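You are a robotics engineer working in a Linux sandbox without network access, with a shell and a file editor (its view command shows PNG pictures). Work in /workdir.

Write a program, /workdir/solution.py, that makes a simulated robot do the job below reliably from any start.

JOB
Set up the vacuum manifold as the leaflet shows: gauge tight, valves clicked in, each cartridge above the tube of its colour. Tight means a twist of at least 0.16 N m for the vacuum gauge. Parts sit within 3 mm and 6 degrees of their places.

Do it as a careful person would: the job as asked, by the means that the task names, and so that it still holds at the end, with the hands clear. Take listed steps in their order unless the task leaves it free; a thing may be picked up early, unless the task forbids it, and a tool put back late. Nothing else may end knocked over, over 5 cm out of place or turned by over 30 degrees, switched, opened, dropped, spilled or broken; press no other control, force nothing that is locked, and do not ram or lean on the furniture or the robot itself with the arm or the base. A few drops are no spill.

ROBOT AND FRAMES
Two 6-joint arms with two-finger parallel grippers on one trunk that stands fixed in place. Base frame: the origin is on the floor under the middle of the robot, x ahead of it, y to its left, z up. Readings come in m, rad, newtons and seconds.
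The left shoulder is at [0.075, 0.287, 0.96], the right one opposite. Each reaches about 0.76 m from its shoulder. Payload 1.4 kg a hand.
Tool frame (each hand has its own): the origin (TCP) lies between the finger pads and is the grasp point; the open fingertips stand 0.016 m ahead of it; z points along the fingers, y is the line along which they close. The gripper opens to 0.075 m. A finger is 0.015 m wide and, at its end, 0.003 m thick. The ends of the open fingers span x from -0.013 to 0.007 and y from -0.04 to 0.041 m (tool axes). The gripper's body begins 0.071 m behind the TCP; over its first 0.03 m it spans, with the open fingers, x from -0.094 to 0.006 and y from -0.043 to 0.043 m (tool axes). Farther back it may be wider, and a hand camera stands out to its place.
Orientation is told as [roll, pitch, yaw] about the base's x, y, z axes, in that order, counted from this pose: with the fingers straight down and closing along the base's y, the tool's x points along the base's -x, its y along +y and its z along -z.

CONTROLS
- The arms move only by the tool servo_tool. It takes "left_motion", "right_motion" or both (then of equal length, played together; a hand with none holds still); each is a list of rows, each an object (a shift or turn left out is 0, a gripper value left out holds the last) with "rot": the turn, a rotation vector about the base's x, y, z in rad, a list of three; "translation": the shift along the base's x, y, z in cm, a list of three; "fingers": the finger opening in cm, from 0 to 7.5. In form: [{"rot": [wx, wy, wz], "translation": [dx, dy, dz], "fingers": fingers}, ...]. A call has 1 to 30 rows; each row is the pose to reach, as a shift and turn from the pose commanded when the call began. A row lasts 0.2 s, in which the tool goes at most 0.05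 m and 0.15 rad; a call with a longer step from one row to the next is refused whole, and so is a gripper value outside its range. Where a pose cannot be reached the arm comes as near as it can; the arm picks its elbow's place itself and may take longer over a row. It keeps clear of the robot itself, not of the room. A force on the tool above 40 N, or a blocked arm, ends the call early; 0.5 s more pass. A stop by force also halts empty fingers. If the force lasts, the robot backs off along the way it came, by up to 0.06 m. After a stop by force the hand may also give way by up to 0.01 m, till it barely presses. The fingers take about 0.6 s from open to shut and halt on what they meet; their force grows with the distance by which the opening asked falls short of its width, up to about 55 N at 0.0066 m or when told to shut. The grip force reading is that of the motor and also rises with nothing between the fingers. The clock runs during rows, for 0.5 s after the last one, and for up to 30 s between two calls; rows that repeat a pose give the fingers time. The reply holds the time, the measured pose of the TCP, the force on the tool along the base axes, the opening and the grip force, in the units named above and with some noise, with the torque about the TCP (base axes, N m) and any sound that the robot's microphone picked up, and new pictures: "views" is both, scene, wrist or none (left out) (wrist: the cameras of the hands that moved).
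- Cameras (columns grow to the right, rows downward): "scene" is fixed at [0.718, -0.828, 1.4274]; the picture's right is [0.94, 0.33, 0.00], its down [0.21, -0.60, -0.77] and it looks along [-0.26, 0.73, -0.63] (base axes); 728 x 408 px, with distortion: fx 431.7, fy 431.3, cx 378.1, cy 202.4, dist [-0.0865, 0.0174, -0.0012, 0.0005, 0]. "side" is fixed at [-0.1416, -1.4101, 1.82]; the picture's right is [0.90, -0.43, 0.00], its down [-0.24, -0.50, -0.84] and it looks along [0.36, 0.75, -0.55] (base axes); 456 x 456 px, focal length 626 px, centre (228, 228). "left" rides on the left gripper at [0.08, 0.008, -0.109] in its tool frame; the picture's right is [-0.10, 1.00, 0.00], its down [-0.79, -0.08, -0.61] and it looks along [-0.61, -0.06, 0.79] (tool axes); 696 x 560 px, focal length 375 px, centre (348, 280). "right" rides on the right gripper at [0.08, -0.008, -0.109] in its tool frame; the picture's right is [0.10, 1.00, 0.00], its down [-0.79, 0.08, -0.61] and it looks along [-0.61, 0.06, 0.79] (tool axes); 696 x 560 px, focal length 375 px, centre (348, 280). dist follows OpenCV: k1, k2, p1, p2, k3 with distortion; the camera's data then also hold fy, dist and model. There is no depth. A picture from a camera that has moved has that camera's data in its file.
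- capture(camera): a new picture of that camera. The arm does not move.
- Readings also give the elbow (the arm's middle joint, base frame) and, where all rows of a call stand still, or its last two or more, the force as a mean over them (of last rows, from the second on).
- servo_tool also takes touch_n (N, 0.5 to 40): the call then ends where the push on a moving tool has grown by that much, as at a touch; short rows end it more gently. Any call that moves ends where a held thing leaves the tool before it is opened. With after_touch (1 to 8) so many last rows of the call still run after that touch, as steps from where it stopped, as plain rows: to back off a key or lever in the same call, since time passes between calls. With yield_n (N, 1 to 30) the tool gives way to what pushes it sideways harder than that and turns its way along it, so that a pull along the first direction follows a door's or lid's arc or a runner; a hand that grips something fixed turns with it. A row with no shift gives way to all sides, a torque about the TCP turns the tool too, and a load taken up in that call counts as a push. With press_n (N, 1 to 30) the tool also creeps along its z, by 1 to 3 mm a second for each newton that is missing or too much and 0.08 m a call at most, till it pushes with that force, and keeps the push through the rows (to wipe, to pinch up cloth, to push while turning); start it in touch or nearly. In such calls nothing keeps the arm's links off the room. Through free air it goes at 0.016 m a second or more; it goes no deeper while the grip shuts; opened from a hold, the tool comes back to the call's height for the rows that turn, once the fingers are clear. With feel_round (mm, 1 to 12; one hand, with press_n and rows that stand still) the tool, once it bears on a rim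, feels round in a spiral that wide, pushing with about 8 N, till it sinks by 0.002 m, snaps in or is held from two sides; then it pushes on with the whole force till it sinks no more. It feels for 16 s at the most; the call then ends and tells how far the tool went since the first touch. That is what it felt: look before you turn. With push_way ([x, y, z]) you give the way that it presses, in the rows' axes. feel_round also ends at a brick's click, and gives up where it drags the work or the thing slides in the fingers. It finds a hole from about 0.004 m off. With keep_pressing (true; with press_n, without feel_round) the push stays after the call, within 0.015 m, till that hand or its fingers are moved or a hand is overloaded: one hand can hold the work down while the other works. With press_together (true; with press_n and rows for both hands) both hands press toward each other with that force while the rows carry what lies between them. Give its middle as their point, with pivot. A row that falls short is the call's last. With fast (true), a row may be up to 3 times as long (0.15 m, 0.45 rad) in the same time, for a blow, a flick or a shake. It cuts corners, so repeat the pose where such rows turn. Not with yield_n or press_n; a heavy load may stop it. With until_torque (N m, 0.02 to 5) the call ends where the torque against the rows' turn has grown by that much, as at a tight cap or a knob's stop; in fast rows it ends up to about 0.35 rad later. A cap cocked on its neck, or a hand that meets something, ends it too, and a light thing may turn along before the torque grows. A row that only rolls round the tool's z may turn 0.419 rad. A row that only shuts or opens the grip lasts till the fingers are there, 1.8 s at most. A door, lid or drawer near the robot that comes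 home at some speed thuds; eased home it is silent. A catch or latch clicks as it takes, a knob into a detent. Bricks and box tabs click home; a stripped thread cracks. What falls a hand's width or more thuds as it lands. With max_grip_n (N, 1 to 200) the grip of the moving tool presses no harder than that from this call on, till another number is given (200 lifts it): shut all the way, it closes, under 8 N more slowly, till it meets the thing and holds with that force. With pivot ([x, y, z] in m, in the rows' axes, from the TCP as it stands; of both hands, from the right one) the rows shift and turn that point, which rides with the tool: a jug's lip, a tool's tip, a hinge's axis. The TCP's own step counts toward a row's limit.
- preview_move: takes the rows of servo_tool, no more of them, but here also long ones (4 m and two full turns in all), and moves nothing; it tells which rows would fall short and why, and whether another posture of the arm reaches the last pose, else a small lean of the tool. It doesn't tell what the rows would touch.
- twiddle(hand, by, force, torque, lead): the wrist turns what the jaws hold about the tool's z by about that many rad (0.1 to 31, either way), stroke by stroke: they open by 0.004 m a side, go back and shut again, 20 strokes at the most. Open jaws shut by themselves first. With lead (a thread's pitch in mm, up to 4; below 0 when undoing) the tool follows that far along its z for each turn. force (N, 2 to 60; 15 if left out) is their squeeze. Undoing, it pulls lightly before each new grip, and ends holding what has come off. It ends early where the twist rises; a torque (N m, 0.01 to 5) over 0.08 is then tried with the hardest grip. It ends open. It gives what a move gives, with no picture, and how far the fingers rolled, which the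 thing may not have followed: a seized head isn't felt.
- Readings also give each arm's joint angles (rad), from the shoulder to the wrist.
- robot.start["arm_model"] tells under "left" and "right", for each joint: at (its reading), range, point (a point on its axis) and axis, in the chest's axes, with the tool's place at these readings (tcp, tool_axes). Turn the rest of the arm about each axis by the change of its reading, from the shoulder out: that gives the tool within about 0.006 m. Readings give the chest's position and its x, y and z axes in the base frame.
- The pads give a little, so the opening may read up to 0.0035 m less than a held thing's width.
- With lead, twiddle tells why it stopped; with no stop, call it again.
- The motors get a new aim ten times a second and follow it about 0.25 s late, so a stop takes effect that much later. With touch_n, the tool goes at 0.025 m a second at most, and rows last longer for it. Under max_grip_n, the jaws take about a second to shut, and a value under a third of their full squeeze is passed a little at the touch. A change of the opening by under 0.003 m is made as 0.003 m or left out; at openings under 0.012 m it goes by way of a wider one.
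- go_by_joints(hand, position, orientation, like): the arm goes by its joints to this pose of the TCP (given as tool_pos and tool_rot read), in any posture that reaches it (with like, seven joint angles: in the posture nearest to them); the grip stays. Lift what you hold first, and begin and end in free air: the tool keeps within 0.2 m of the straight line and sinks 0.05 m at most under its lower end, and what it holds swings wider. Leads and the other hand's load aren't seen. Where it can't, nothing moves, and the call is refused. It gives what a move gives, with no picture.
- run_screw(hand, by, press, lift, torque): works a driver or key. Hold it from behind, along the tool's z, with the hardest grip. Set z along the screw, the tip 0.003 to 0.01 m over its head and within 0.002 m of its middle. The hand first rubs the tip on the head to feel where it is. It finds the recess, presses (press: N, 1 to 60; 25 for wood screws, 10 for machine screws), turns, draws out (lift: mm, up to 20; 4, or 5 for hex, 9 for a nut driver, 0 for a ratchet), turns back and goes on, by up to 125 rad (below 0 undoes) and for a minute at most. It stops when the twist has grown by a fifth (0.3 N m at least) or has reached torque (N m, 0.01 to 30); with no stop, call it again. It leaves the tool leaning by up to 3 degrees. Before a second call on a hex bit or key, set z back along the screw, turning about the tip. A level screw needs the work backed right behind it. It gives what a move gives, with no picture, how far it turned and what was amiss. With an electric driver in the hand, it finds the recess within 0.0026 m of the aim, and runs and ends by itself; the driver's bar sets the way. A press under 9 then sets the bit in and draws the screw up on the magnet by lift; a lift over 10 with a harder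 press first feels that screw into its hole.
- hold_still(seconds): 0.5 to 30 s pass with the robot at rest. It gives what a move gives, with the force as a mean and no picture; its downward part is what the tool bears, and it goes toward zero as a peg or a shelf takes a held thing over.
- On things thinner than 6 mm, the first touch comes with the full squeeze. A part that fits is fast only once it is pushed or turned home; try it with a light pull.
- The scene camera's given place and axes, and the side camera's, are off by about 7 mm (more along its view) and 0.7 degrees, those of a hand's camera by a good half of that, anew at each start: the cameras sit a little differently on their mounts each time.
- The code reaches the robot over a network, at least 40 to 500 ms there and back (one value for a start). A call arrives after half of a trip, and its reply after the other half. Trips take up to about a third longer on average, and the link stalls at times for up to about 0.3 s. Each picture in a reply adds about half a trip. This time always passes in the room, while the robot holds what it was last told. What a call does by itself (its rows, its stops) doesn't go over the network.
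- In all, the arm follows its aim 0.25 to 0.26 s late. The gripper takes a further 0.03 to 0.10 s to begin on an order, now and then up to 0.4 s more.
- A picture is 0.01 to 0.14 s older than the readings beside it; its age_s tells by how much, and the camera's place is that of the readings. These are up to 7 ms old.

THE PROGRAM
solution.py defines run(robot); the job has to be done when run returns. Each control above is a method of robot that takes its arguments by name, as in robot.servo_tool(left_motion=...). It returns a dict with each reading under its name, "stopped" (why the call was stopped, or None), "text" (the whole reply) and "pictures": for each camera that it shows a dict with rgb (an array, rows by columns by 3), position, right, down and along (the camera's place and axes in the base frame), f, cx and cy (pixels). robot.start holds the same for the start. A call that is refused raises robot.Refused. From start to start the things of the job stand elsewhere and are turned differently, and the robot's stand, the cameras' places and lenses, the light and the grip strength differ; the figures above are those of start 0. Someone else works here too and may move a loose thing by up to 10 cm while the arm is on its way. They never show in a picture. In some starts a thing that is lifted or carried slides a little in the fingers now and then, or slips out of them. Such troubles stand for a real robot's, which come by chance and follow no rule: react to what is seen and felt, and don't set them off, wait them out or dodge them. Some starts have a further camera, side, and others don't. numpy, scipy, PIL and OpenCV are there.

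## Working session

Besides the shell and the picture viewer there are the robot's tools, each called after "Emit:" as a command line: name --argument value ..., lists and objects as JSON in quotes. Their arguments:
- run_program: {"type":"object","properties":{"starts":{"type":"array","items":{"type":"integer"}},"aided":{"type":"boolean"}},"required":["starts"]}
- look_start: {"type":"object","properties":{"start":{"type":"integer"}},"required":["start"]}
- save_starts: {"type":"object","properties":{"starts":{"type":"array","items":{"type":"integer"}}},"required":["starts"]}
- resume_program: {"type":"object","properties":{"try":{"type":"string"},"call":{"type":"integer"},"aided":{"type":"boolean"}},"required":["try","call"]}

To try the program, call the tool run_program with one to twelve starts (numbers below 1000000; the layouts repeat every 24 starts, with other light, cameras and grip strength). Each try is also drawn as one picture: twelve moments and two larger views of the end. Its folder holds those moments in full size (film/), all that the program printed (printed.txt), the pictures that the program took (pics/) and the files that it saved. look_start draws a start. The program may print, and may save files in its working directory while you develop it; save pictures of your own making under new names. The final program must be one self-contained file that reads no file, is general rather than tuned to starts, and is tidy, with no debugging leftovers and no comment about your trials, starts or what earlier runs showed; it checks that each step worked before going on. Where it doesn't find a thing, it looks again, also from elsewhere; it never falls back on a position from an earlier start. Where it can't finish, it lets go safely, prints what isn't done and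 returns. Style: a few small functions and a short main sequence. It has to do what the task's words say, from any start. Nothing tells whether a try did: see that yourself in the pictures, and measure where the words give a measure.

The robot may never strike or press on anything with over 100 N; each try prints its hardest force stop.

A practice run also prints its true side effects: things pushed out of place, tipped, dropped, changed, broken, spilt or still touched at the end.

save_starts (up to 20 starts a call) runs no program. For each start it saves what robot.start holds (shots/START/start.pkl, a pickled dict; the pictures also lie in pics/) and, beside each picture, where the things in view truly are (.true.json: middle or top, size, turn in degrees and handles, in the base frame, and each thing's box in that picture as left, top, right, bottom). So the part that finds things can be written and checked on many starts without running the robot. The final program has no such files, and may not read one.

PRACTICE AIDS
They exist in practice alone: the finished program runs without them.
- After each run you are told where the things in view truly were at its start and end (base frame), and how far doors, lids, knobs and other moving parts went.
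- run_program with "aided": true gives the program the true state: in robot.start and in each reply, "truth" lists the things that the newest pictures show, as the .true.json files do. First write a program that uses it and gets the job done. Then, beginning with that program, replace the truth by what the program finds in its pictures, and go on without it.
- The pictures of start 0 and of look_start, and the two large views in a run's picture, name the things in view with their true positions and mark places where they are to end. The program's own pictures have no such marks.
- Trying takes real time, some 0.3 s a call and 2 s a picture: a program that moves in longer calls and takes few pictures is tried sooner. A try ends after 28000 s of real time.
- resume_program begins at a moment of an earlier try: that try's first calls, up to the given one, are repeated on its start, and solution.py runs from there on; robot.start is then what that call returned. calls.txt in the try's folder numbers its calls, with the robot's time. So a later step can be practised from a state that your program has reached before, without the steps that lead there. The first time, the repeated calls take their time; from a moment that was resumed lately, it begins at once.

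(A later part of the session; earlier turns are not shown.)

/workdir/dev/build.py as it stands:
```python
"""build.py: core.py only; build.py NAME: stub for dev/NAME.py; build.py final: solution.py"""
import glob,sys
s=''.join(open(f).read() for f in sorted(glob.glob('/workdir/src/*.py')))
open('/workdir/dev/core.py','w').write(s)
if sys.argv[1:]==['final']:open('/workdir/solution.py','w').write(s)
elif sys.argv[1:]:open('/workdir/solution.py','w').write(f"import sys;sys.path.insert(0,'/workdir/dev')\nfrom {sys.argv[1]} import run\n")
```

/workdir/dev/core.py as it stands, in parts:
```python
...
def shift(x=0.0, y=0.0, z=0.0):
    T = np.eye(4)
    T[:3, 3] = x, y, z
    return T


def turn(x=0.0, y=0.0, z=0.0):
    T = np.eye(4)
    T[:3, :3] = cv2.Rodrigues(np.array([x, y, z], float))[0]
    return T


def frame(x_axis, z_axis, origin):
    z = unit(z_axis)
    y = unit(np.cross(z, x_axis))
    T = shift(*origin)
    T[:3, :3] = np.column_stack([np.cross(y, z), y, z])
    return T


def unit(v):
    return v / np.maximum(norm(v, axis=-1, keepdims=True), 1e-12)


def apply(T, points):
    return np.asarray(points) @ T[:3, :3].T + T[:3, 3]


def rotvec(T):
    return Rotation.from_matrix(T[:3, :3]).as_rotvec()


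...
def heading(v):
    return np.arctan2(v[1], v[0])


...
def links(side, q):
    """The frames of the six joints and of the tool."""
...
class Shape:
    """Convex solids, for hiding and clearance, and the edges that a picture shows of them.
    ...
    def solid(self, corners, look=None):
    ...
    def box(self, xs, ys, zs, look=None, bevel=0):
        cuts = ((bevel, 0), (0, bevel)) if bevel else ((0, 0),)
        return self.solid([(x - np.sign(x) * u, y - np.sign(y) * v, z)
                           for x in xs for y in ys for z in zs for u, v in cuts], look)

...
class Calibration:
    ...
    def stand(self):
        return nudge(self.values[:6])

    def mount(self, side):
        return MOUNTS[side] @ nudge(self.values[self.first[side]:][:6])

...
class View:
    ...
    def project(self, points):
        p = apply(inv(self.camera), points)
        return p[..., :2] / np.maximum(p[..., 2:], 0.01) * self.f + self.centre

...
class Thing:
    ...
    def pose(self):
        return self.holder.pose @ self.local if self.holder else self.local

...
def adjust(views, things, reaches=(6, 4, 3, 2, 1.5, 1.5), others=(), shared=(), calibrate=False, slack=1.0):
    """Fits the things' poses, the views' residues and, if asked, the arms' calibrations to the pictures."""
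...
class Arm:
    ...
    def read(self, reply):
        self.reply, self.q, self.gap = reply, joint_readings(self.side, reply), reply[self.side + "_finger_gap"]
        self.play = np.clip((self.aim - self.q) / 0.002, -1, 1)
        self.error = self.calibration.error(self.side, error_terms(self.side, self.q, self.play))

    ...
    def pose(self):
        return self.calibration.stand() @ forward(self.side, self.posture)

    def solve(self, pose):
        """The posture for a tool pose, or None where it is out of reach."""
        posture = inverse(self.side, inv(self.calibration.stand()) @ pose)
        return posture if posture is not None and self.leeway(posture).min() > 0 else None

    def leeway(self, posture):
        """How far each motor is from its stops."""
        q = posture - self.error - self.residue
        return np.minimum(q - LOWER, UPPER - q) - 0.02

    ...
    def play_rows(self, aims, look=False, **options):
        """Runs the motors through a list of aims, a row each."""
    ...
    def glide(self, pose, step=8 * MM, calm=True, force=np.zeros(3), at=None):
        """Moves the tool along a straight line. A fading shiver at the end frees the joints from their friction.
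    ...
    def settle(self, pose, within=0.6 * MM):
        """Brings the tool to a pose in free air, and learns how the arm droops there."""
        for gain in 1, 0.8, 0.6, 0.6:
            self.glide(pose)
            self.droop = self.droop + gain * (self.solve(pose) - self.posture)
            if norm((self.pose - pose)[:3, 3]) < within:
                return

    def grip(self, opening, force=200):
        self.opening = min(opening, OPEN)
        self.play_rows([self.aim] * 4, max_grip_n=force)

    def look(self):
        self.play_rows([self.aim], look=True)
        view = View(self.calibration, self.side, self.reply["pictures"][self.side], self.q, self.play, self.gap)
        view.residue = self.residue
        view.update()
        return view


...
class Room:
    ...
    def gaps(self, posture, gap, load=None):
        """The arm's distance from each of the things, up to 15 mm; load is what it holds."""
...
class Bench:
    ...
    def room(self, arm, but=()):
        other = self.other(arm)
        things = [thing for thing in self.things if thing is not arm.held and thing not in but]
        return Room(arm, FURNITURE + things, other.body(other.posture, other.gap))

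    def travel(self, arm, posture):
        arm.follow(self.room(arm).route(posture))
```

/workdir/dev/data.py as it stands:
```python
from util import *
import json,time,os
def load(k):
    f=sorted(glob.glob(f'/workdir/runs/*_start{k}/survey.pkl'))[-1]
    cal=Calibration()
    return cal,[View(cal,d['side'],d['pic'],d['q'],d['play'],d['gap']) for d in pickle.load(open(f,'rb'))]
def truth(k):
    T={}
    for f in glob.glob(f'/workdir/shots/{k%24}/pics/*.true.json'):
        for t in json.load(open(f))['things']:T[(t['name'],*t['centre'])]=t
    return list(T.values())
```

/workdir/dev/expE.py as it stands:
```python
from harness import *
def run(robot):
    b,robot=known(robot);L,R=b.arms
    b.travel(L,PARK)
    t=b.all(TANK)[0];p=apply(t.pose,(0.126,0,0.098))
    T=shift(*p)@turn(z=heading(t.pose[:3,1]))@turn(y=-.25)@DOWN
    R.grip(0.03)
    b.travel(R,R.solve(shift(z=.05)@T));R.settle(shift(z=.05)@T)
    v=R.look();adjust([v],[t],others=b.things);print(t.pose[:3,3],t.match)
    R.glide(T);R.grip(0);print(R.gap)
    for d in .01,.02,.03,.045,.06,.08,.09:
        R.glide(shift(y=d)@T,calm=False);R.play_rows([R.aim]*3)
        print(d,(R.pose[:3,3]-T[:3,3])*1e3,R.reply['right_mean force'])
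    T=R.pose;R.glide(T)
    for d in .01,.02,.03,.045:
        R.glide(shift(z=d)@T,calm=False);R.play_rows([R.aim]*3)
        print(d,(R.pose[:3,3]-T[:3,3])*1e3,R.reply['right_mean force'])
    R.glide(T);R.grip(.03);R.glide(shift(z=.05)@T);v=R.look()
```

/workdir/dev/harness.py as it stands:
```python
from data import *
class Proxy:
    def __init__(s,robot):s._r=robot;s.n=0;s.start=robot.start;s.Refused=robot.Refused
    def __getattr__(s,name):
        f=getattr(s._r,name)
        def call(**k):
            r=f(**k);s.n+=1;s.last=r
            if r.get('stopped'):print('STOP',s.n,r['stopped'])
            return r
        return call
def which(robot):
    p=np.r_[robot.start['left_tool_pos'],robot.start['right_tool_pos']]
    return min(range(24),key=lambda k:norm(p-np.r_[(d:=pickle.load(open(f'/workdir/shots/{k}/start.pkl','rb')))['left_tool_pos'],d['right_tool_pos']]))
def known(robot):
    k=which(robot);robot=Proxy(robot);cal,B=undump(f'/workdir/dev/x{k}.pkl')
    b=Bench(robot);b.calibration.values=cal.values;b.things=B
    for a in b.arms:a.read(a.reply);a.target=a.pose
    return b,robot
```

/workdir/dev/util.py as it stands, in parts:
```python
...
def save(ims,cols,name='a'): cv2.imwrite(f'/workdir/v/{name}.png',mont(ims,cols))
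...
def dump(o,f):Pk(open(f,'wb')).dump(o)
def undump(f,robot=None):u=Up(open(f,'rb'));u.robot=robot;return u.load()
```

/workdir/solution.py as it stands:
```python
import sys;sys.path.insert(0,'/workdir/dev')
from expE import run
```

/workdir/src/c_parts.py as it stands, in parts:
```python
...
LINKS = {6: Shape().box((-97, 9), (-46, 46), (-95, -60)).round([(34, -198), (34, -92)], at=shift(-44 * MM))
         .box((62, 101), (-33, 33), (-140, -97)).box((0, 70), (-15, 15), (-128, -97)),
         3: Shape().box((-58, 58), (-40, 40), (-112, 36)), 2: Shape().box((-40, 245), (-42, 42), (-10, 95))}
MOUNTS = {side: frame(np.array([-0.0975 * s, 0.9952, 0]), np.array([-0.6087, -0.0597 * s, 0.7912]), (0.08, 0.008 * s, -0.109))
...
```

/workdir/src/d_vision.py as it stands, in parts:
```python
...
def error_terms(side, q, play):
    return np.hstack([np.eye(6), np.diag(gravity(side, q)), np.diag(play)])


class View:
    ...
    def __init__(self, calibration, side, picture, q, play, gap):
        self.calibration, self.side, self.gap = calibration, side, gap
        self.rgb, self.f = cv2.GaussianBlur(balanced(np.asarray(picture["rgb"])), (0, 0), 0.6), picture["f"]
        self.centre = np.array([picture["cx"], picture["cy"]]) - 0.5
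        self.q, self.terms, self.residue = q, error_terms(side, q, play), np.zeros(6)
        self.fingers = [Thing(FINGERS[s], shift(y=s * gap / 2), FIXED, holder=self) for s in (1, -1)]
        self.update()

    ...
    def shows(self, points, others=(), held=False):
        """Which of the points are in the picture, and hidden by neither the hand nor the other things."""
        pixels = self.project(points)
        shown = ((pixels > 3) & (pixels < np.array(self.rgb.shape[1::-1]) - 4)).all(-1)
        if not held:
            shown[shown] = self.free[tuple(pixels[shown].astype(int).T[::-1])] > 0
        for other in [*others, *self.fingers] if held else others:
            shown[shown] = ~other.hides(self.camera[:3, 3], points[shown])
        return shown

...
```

Emit:
run_program --starts '[3]' --aided true

```text
start 3: the program crashed; ended at 40 s after 18 calls; force stops 0; side effects: vm tank is still touched; picture: runs/014_start3/film.png
truly, at the start (base frame, m): collection rack middle [0.396, 0.06, 0.786], turned -85.0 degrees; manifold cover middle [0.504, 0.416, 0.765], turned -170.0 degrees; collection tube middle [0.525, -0.296, 0.783], turned -92.0 degrees; sorbent cartridge middle [0.643, -0.268, 0.748], turned 128.0 degrees; collection tube middle [0.53, -0.176, 0.783], turned -92.0 degrees; sorbent cartridge middle [0.637, -0.161, 0.748], turned -18.0 degrees; collection tube middle [0.524, -0.336, 0.783], turned -92.0 degrees; sorbent cartridge middle [0.618, -0.367, 0.748], turned 159.0 degrees; collection tube middle [0.528, -0.216, 0.783], turned -92.0 degrees; sorbent cartridge middle [0.439, -0.308, 0.748], turned -172.0 degrees; collection tube middle [0.527, -0.256, 0.783], turned -92.0 degrees; sorbent cartridge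 middle [0.375, -0.16, 0.748], turned 98.0 degrees; vacuum gauge middle [0.611, 0.156, 0.755], turned 85.0 degrees; flow valve middle [0.613, -0.005, 0.747], turned 4.0 degrees; flow valve middle [0.542, -0.429, 0.747], turned -69.0 degrees; flow valve middle [0.307, 0.002, 0.747], turned -164.0 degrees
truly, at the end (base frame, m): collection rack middle [0.396, 0.06, 0.786], turned -85.0 degrees; manifold cover middle [0.504, 0.416, 0.765], turned -170.0 degrees; collection tube middle [0.525, -0.296, 0.783], turned -92.0 degrees; sorbent cartridge middle [0.643, -0.268, 0.748], turned 128.0 degrees; collection tube middle [0.53, -0.176, 0.783], turned -92.0 degrees; sorbent cartridge middle [0.637, -0.161, 0.748], turned -18.0 degrees; collection tube middle [0.524, -0.336, 0.783], turned -92.0 degrees; sorbent cartridge middle [0.618, -0.367, 0.748], turned 159.0 degrees; collection tube middle [0.528, -0.216, 0.783], turned -92.0 degrees; sorbent cartridge middle [0.439, -0.308, 0.748], turned -172.0 degrees; collection tube middle [0.527, -0.256, 0.783], turned -92.0 degrees; sorbent cartridge middle [0.375, -0.16, 0.748], turned 98.0 degrees; vacuum gauge middle [0.611, 0.156, 0.755], turned 85.0 degrees; flow valve middle [0.613, -0.005, 0.747], turned 4.0 degrees; flow valve middle [0.542, -0.429, 0.747], turned -69.0 degrees; flow valve middle [0.307, 0.002, 0.747], turned -164.0 degrees
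[0.5037 0.0576 0.7396] 0.5899283294340439
0.0079
0.01 [0.9067 0.6596 2.1409] [-3.28, -4.56, 0.13]
0.02 [1.7657 1.6454 2.5957] [-3.25, -6.54, 0.18]
0.03 [1.2763 2.7118 2.3369] [-3.0, -8.11, -0.06]
0.045 [1.94   4.9622 4.6016] [-2.66, -10.23, 0.5]
Traceback (most recent call last):
  File "/workdir/dev/expE.py", line 12, in run
    R.glide(shift(y=d)@T,calm=False);R.play_rows([R.aim]*3)
    ~~~~~~~^^^^^^^^^^^^^^^^^^^^^^^^^
  File "/workdir/dev/core.py", line 842, in glide
    raise Trouble(f"the {self.side} arm can't reach that far")
core.Trouble: the right arm can't reach that far
```

```bash
cd /workdir; python3 - <<'E'
s=open('dev/expE.py').read()
i=s.index("    for d in .01")
s=s[:i]+'''    T0=T=R.pose;R.target=T
    for way in (0,1,0),(0,0,1):
      for f in 4,8,11,14,17,20,24:
        R.glide(T,calm=False,force=f*np.array(way),at=T[:3,3]);R.play_rows([R.aim]*3)
        print(f,(R.pose[:3,3]-T0[:3,3])*1e3,R.reply['right_mean force'],np.degrees(rotvec(R.pose@inv(T0))))
        if norm(R.pose[:3,3]-T[:3,3])>.012:break
      R.glide(T);T=R.pose;print('rest',(R.pose[:3,3]-T0[:3,3])*1e3)
    R.grip(.03);R.glide(shift(z=.05)@T);v=R.look();adjust([v],[t],(20,14,10,6,4,3,2),others=b.things);print(t.pose[:3,3],t.match)
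'''
open('dev/expE.py','w').write(s)
E
```

```text
(no output)
```

Emit:
run_program --starts '[3]' --aided true

```text
start 3: the program ran to its end; ended at 74 s after 37 calls; force stops 0; side effects: none; picture: runs/015_start3/film.png
truly, at the start (base frame, m): collection rack middle [0.396, 0.06, 0.786], turned -85.0 degrees; manifold cover middle [0.504, 0.416, 0.765], turned -170.0 degrees; collection tube middle [0.525, -0.296, 0.783], turned -92.0 degrees; sorbent cartridge middle [0.643, -0.268, 0.748], turned 128.0 degrees; collection tube middle [0.53, -0.176, 0.783], turned -92.0 degrees; sorbent cartridge middle [0.637, -0.161, 0.748], turned -18.0 degrees; collection tube middle [0.524, -0.336, 0.783], turned -92.0 degrees; sorbent cartridge middle [0.618, -0.367, 0.748], turned 159.0 degrees; collection tube middle [0.528, -0.216, 0.783], turned -92.0 degrees; sorbent cartridge middle [0.439, -0.308, 0.748], turned -172.0 degrees; collection tube middle [0.527, -0.256, 0.783], turned -92.0 degrees; sorbent cartridge middle [0.375, -0.16, 0.748], turned 98.0 degrees; vacuum gauge middle [0.611, 0.156, 0.755], turned 85.0 degrees; flow valve middle [0.613, -0.005, 0.747], turned 4.0 degrees; flow valve middle [0.542, -0.429, 0.747], turned -69.0 degrees; flow valve middle [0.307, 0.002, 0.747], turned -164.0 degrees
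truly, at the end (base frame, m): collection rack middle [0.396, 0.06, 0.786], turned -85.0 degrees; manifold cover middle [0.504, 0.416, 0.765], turned -170.0 degrees; collection tube middle [0.525, -0.296, 0.783], turned -92.0 degrees; sorbent cartridge middle [0.643, -0.268, 0.748], turned 128.0 degrees; collection tube middle [0.53, -0.176, 0.783], turned -92.0 degrees; sorbent cartridge middle [0.637, -0.161, 0.748], turned -18.0 degrees; collection tube middle [0.524, -0.336, 0.783], turned -92.0 degrees; sorbent cartridge middle [0.618, -0.367, 0.748], turned 159.0 degrees; collection tube middle [0.528, -0.216, 0.783], turned -92.0 degrees; sorbent cartridge middle [0.439, -0.308, 0.748], turned -172.0 degrees; collection tube middle [0.527, -0.256, 0.783], turned -92.0 degrees; sorbent cartridge middle [0.375, -0.16, 0.748], turned 98.0 degrees; vacuum gauge middle [0.611, 0.156, 0.755], turned 85.0 degrees; flow valve middle [0.613, -0.005, 0.747], turned 4.0 degrees; flow valve middle [0.542, -0.429, 0.747], turned -69.0 degrees; flow valve middle [0.307, 0.002, 0.747], turned -164.0 degrees
[0.5037 0.0579 0.7396] 0.5944308231940726
0.0079
4 [-0.8051  2.0771  0.6179] [0.52, -3.45, 0.14] [ 0.324  -0.1143  0.2601]
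8 [-1.1755  3.558   0.5386] [2.42, -6.1, 1.02] [ 0.613  -0.1143  0.2832]
11 [-1.2663  4.8286  0.2328] [-1.79, -10.91, 0.09] [ 0.7564 -0.0511  0.3972]
14 [-1.7808 10.6549  0.435 ] [0.55, -10.7, 0.01] [ 1.2133 -0.3107  0.6867]
17 [-4.4527 29.2232  1.0672] [2.76, -7.29, 0.19] [ 2.6492 -1.2971  2.1206]
rest [-2.0463 22.6045  0.0649]
4 [-2.5947 24.3954  0.1846] [1.08, 1.79, -2.57] [ 1.8349 -1.5731  1.8311]
8 [-2.0732 25.1105  1.0801] [-0.42, 1.04, -7.75] [ 1.6769 -1.7507  1.7669]
11 [-2.0745 25.2156  1.6903] [1.6, 2.19, -9.34] [ 1.6167 -1.8794  1.7876]
14 [-2.3681 25.0135  1.9935] [1.42, 2.39, -10.99] [ 1.527  -1.9011  1.7329]
17 [-2.8632 25.3418  6.3197] [0.11, 2.17, -13.3] [ 1.023  -2.3555  1.7361]
20 [-2.9013 23.8832 14.496 ] [0.47, 2.65, -13.78] [ 0.6984 -2.9591  2.4935]
rest [-4.6264 20.4331  0.4537]
[0.502  0.0592 0.7397] 0.10363899518899815
```

```bash
cd /workdir; cat > dev/expE.py <<'E'
from harness import *
def run(robot):
    b,robot=known(robot);L,R=b.arms
    t=b.all(TANK)[0];p=apply(t.pose,(-0.126,0,0.095))
    T=shift(*p)@turn(z=heading(t.pose[:3,1]))@turn(y=-.2)@DOWN
    L.grip(0.03)
    b.travel(L,L.solve(shift(z=.05)@T));L.settle(shift(z=.05)@T)
    L.glide(T);L.grip(0);print(L.gap)
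    T0=L.pose
    for d in np.arange(0,.11,.01):
        T=shift(y=d)@T0
        L.glide(T,calm=False,force=np.array([0,10,0]),at=T[:3,3])
        print(d,(L.pose[:3,3]-T0[:3,3])*1e3,np.degrees(rotvec(L.pose@inv(T0))))
    T=L.target=L.pose;L.glide(T)
    L.grip(.03);L.glide(shift(z=.05)@T)
E
```

```text
(no output)
```

Emit:
run_program --starts '[3]' --aided true

```text
start 3: the program ran to its end; ended at 60 s after 22 calls; force stops 0; side effects: none; picture: runs/016_start3/film.png
truly, at the start (base frame, m): collection rack middle [0.396, 0.06, 0.786], turned -85.0 degrees; manifold cover middle [0.504, 0.416, 0.765], turned -170.0 degrees; collection tube middle [0.525, -0.296, 0.783], turned -92.0 degrees; sorbent cartridge middle [0.643, -0.268, 0.748], turned 128.0 degrees; collection tube middle [0.53, -0.176, 0.783], turned -92.0 degrees; sorbent cartridge middle [0.637, -0.161, 0.748], turned -18.0 degrees; collection tube middle [0.524, -0.336, 0.783], turned -92.0 degrees; sorbent cartridge middle [0.618, -0.367, 0.748], turned 159.0 degrees; collection tube middle [0.528, -0.216, 0.783], turned -92.0 degrees; sorbent cartridge middle [0.439, -0.308, 0.748], turned -172.0 degrees; collection tube middle [0.527, -0.256, 0.783], turned -92.0 degrees; sorbent cartridge middle [0.375, -0.16, 0.748], turned 98.0 degrees; vacuum gauge middle [0.611, 0.156, 0.755], turned 85.0 degrees; flow valve middle [0.613, -0.005, 0.747], turned 4.0 degrees; flow valve middle [0.542, -0.429, 0.747], turned -69.0 degrees; flow valve middle [0.307, 0.002, 0.747], turned -164.0 degrees
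truly, at the end (base frame, m): collection rack middle [0.396, 0.06, 0.786], turned -85.0 degrees; manifold cover middle [0.504, 0.416, 0.765], turned -170.0 degrees; collection tube middle [0.525, -0.296, 0.783], turned -92.0 degrees; sorbent cartridge middle [0.643, -0.268, 0.748], turned 128.0 degrees; collection tube middle [0.53, -0.176, 0.783], turned -92.0 degrees; sorbent cartridge middle [0.637, -0.161, 0.748], turned -18.0 degrees; collection tube middle [0.524, -0.336, 0.783], turned -92.0 degrees; sorbent cartridge middle [0.618, -0.367, 0.748], turned 159.0 degrees; collection tube middle [0.528, -0.216, 0.783], turned -92.0 degrees; sorbent cartridge middle [0.439, -0.308, 0.748], turned -172.0 degrees; collection tube middle [0.527, -0.256, 0.783], turned -92.0 degrees; sorbent cartridge middle [0.375, -0.16, 0.748], turned 98.0 degrees; vacuum gauge middle [0.611, 0.156, 0.755], turned 85.0 degrees; flow valve middle [0.613, -0.005, 0.747], turned 4.0 degrees; flow valve middle [0.542, -0.429, 0.747], turned -69.0 degrees; flow valve middle [0.307, 0.002, 0.747], turned -164.0 degrees
0.0079
0.0 [ 0.0805  5.3121 -0.3598] [0.6815 0.223  0.1793]
0.01 [ 0.3447  6.7069 -0.3193] [ 0.6658 -0.0358  0.1647]
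0.02 [ 1.5571 20.5008  0.1089] [ 0.7552 -0.3916 -0.23  ]
0.03 [ 1.5823 24.7641 -0.0112] [ 0.6439 -0.4648 -0.2364]
0.04 [ 2.244  40.8372 -0.3922] [ 0.8444 -0.573  -0.3582]
0.05 [ 2.5433 46.5863 -0.4223] [ 0.7711 -0.5622 -0.4613]
0.06 [ 3.4867 56.3967 -0.4326] [ 0.6713 -0.6767 -0.7584]
0.07 [ 4.1489 65.9113 -0.099 ] [ 0.7535 -0.7842 -1.0582]
0.08 [ 3.8183 75.6143  0.288 ] [ 0.7143 -0.9219 -0.7406]
0.09 [ 4.6643 91.3688 -0.2095] [ 0.9138 -0.8749 -0.7404]
0.1 [ 4.5917 96.5124  0.2957] [ 0.851  -0.8802 -0.7453]
```

View /workdir/runs/016_start3/film.png

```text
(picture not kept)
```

```bash
cd /workdir
cat > dev/expE.py <<'E'
from harness import *
def run(robot):
    b,robot=known(robot);L,R=b.arms
    T=frame(np.array([0,0,-1.]),np.array([1,0.2,0]),(.5,-.1,1.08))
    b.travel(L,PARK)
    b.travel(R,R.solve(T));out=[]
    for eye,at in ((.36,.13,1.04),(.39,-.12,1.04)),((.55,.1,1.0),(.40,-.12,1.03)):
        best=None
        for r in np.arange(0,6.3,.1):
            z=unit(np.subtract(at,eye));C=frame(np.cross(z,UP),z,eye)@turn(z=r)@turn(x=-.3)
            q=L.solve(C@inv(b.calibration.mount('left')))
            if q is not None and (g:=b.room(L).gaps(q,.075).min())>0.0 and (best is None or L.leeway(q).min()>L.leeway(best).min()):best=q
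        if best is None:print('none');continue
        b.travel(L,best);out.append((L.look(),R.posture))
    dump((b.calibration,out),'hand.pkl')
E
```

```text
(no output)
```

Emit:
run_program --starts '[3]' --aided true

```text
start 3: the program ran to its end; ended at 14 s after 4 calls; force stops 0; side effects: none; picture: runs/017_start3/film.png
truly, at the start (base frame, m): collection rack middle [0.396, 0.06, 0.786], turned -85.0 degrees; manifold cover middle [0.504, 0.416, 0.765], turned -170.0 degrees; collection tube middle [0.525, -0.296, 0.783], turned -92.0 degrees; sorbent cartridge middle [0.643, -0.268, 0.748], turned 128.0 degrees; collection tube middle [0.53, -0.176, 0.783], turned -92.0 degrees; sorbent cartridge middle [0.637, -0.161, 0.748], turned -18.0 degrees; collection tube middle [0.524, -0.336, 0.783], turned -92.0 degrees; sorbent cartridge middle [0.618, -0.367, 0.748], turned 159.0 degrees; collection tube middle [0.528, -0.216, 0.783], turned -92.0 degrees; sorbent cartridge middle [0.439, -0.308, 0.748], turned -172.0 degrees; collection tube middle [0.527, -0.256, 0.783], turned -92.0 degrees; sorbent cartridge middle [0.375, -0.16, 0.748], turned 98.0 degrees; vacuum gauge middle [0.611, 0.156, 0.755], turned 85.0 degrees; flow valve middle [0.613, -0.005, 0.747], turned 4.0 degrees; flow valve middle [0.542, -0.429, 0.747], turned -69.0 degrees; flow valve middle [0.307, 0.002, 0.747], turned -164.0 degrees
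truly, at the end (base frame, m): collection rack middle [0.396, 0.06, 0.786], turned -85.0 degrees; manifold cover middle [0.504, 0.416, 0.765], turned -170.0 degrees; collection tube middle [0.525, -0.296, 0.783], turned -92.0 degrees; sorbent cartridge middle [0.643, -0.268, 0.748], turned 128.0 degrees; collection tube middle [0.53, -0.176, 0.783], turned -92.0 degrees; sorbent cartridge middle [0.637, -0.161, 0.748], turned -18.0 degrees; collection tube middle [0.524, -0.336, 0.783], turned -92.0 degrees; sorbent cartridge middle [0.618, -0.367, 0.748], turned 159.0 degrees; collection tube middle [0.528, -0.216, 0.783], turned -92.0 degrees; sorbent cartridge middle [0.439, -0.308, 0.748], turned -172.0 degrees; collection tube middle [0.527, -0.256, 0.783], turned -92.0 degrees; sorbent cartridge middle [0.375, -0.16, 0.748], turned 98.0 degrees; vacuum gauge middle [0.611, 0.156, 0.755], turned 85.0 degrees; flow valve middle [0.613, -0.005, 0.747], turned 4.0 degrees; flow valve middle [0.542, -0.429, 0.747], turned -69.0 degrees; flow valve middle [0.307, 0.002, 0.747], turned -164.0 degrees
none
```

```bash
cd /workdir/dev; cat > t5.py <<'E'
from data import *
cal,out=undump('../runs/017_start3/hand.pkl');v,q=out[0]
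fr=cal.stand()@np.array(links('right',q))
im=cv2.convertScaleAbs(cv2.resize(v.rgb[...,::-1],None,fx=2,fy=2,interpolation=cv2.INTER_CUBIC),alpha=2.2)
for sh,T in [(LINKS[6],fr[6]),(LINKS[3],fr[3]),(LINKS[2],fr[2]),(FINGERS[1],fr[6]@shift(y=.0375))]:
    for _,c in sh.solids:cv2.polylines(im,[cv2.convexHull((v.project(apply(T,c))*2).astype(np.int32))],True,(0,255,255),1)
C=fr[6]@cal.mount('right');c=np.array(list(itertools.product((-.021,.021),(-.021,.021),(-.02,.004))))
cv2.polylines(im,[cv2.convexHull((v.project(apply(C,c))*2).astype(np.int32))],True,(0,0,255),1)
cv2.imwrite('../v/a.png',im)
E
python3 t5.py
```

```text
(no output)
```

View /workdir/v/a.png

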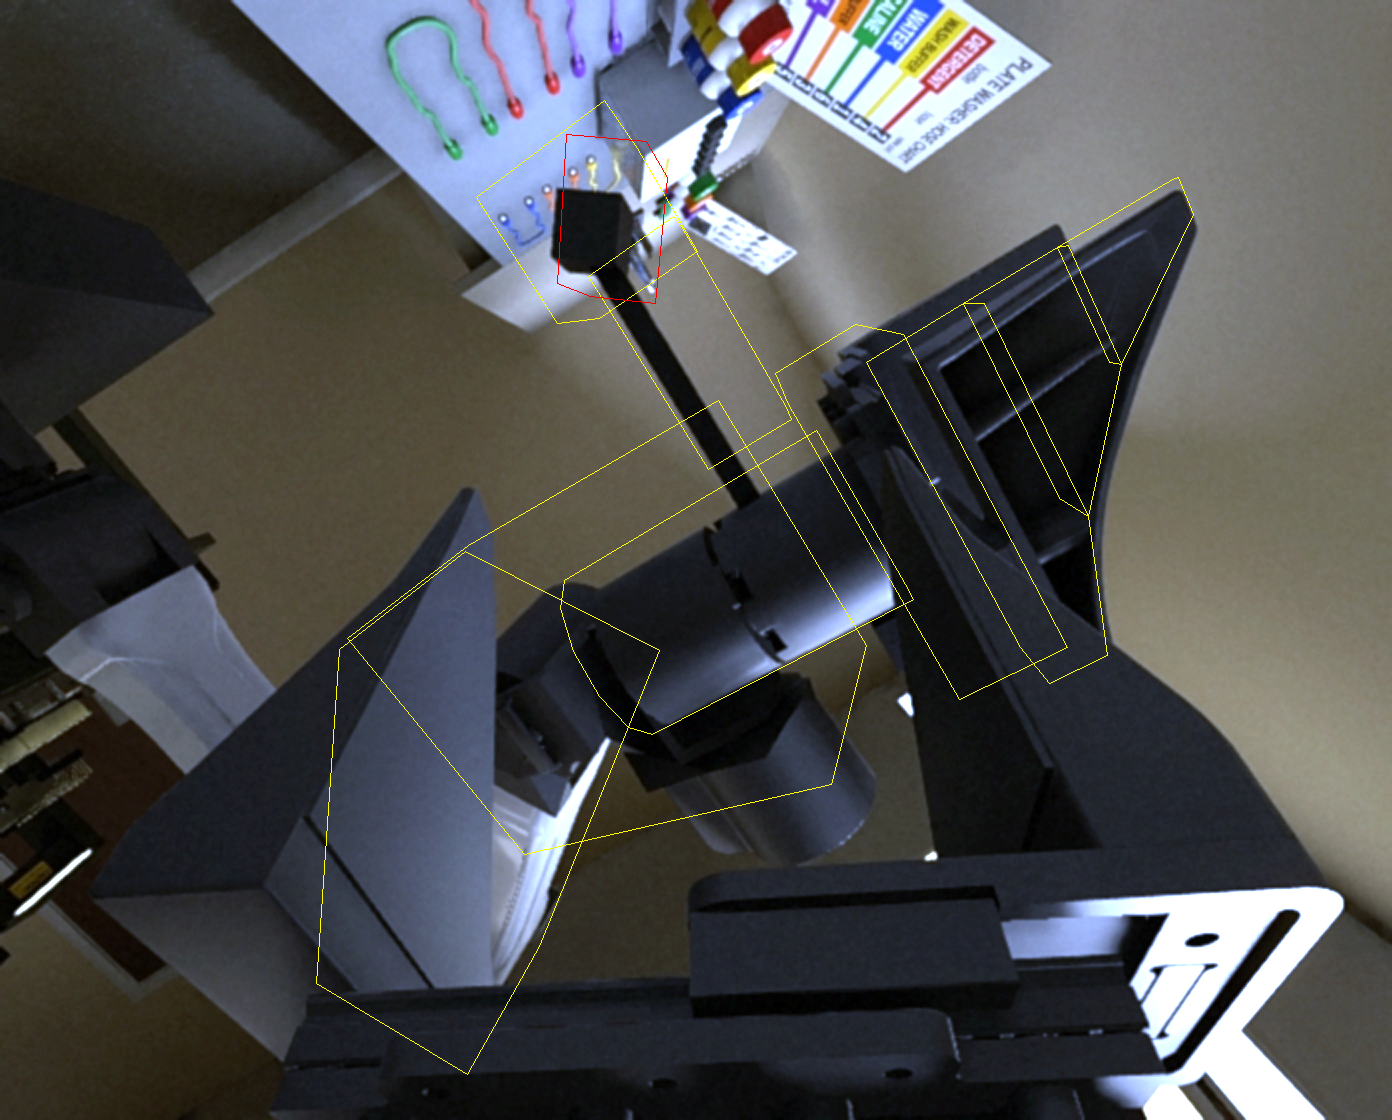

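```bash
cd /workdir; python3 - <<'E'
import re
def sub(f,a,b,n=1):
    s=open(f).read();assert s.count(a)>=1,(f,a);open(f,'w').write(s.replace(a,b) if n==0 else s.replace(a,b,n))
sub('src/c_parts.py','''         .box((62, 101), (-33, 33), (-140, -97)).box((0, 70), (-15, 15), (-128, -97)),
         3: Shape().box((-58, 58), (-40, 40), (-112, 36)), 2''','''         .solid([(x, y, z) for x, z in ((88, -97), (104, -119), (83, -135), (67, -114)) for y in (-30, 30)])
         .box((-15, 75), (-13, 13), (-125, -109)),
         3: Shape().box((-45, 58), (-40, 40), (-112, 36)).box((30, 92), (-32, 32), (-106, -42)), 2''')
sub('src/d_vision.py','''        self.q, self.terms, self.residue = q, error_terms(side, q, play), np.zeros(6)
''','''        self.q, self.terms, self.residue, self.blockers = q, error_terms(side, q, play), np.zeros(6), []
''')
sub('src/d_vision.py','''        for other in [*others, *self.fingers] if held else others:''','''        for other in [*others, *self.blockers, *self.fingers * held]:''')
E
cat > dev/ed.py <<'E'
def sub(f,a,b,n=1):
    f='/workdir/src/'+f;s=open(f).read();assert s.count(a)>=1,(f,a);open(f,'w').write(s.replace(a,b) if n==0 else s.replace(a,b,n))
E
python3 dev/build.py; cd dev; cat > lanes.py <<'E'
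from data import *
ims=[]
for k in range(24):
    cal,B=undump(f'x{k}.pkl')
    im=np.full((260,480,3),255,np.uint8);px=lambda p:(int(240-p[1]*420),int(260-(p[0]-.18)*420))
    for o in B:
        for _,c in o.shape.solids:
            P=np.array([px(p) for p in apply(o.pose,c)]);cv2.polylines(im,[cv2.convexHull(P)],True,(0,0,0),1)
    t=B[2];P=np.array([px(p) for p in apply(shift(x=.385-t.pose[0,3])@t.pose,t.shape.skin)]);cv2.polylines(im,[cv2.convexHull(P)],True,(0,0,255),1)
    cv2.putText(im,'%d %.2f %.2f'%(k,*t.pose[:2,3]),(3,12),0,.45,(255,0,0));ims.append(im)
save(ims,4)
E
python3 lanes.py
```

```text
(no output)
```

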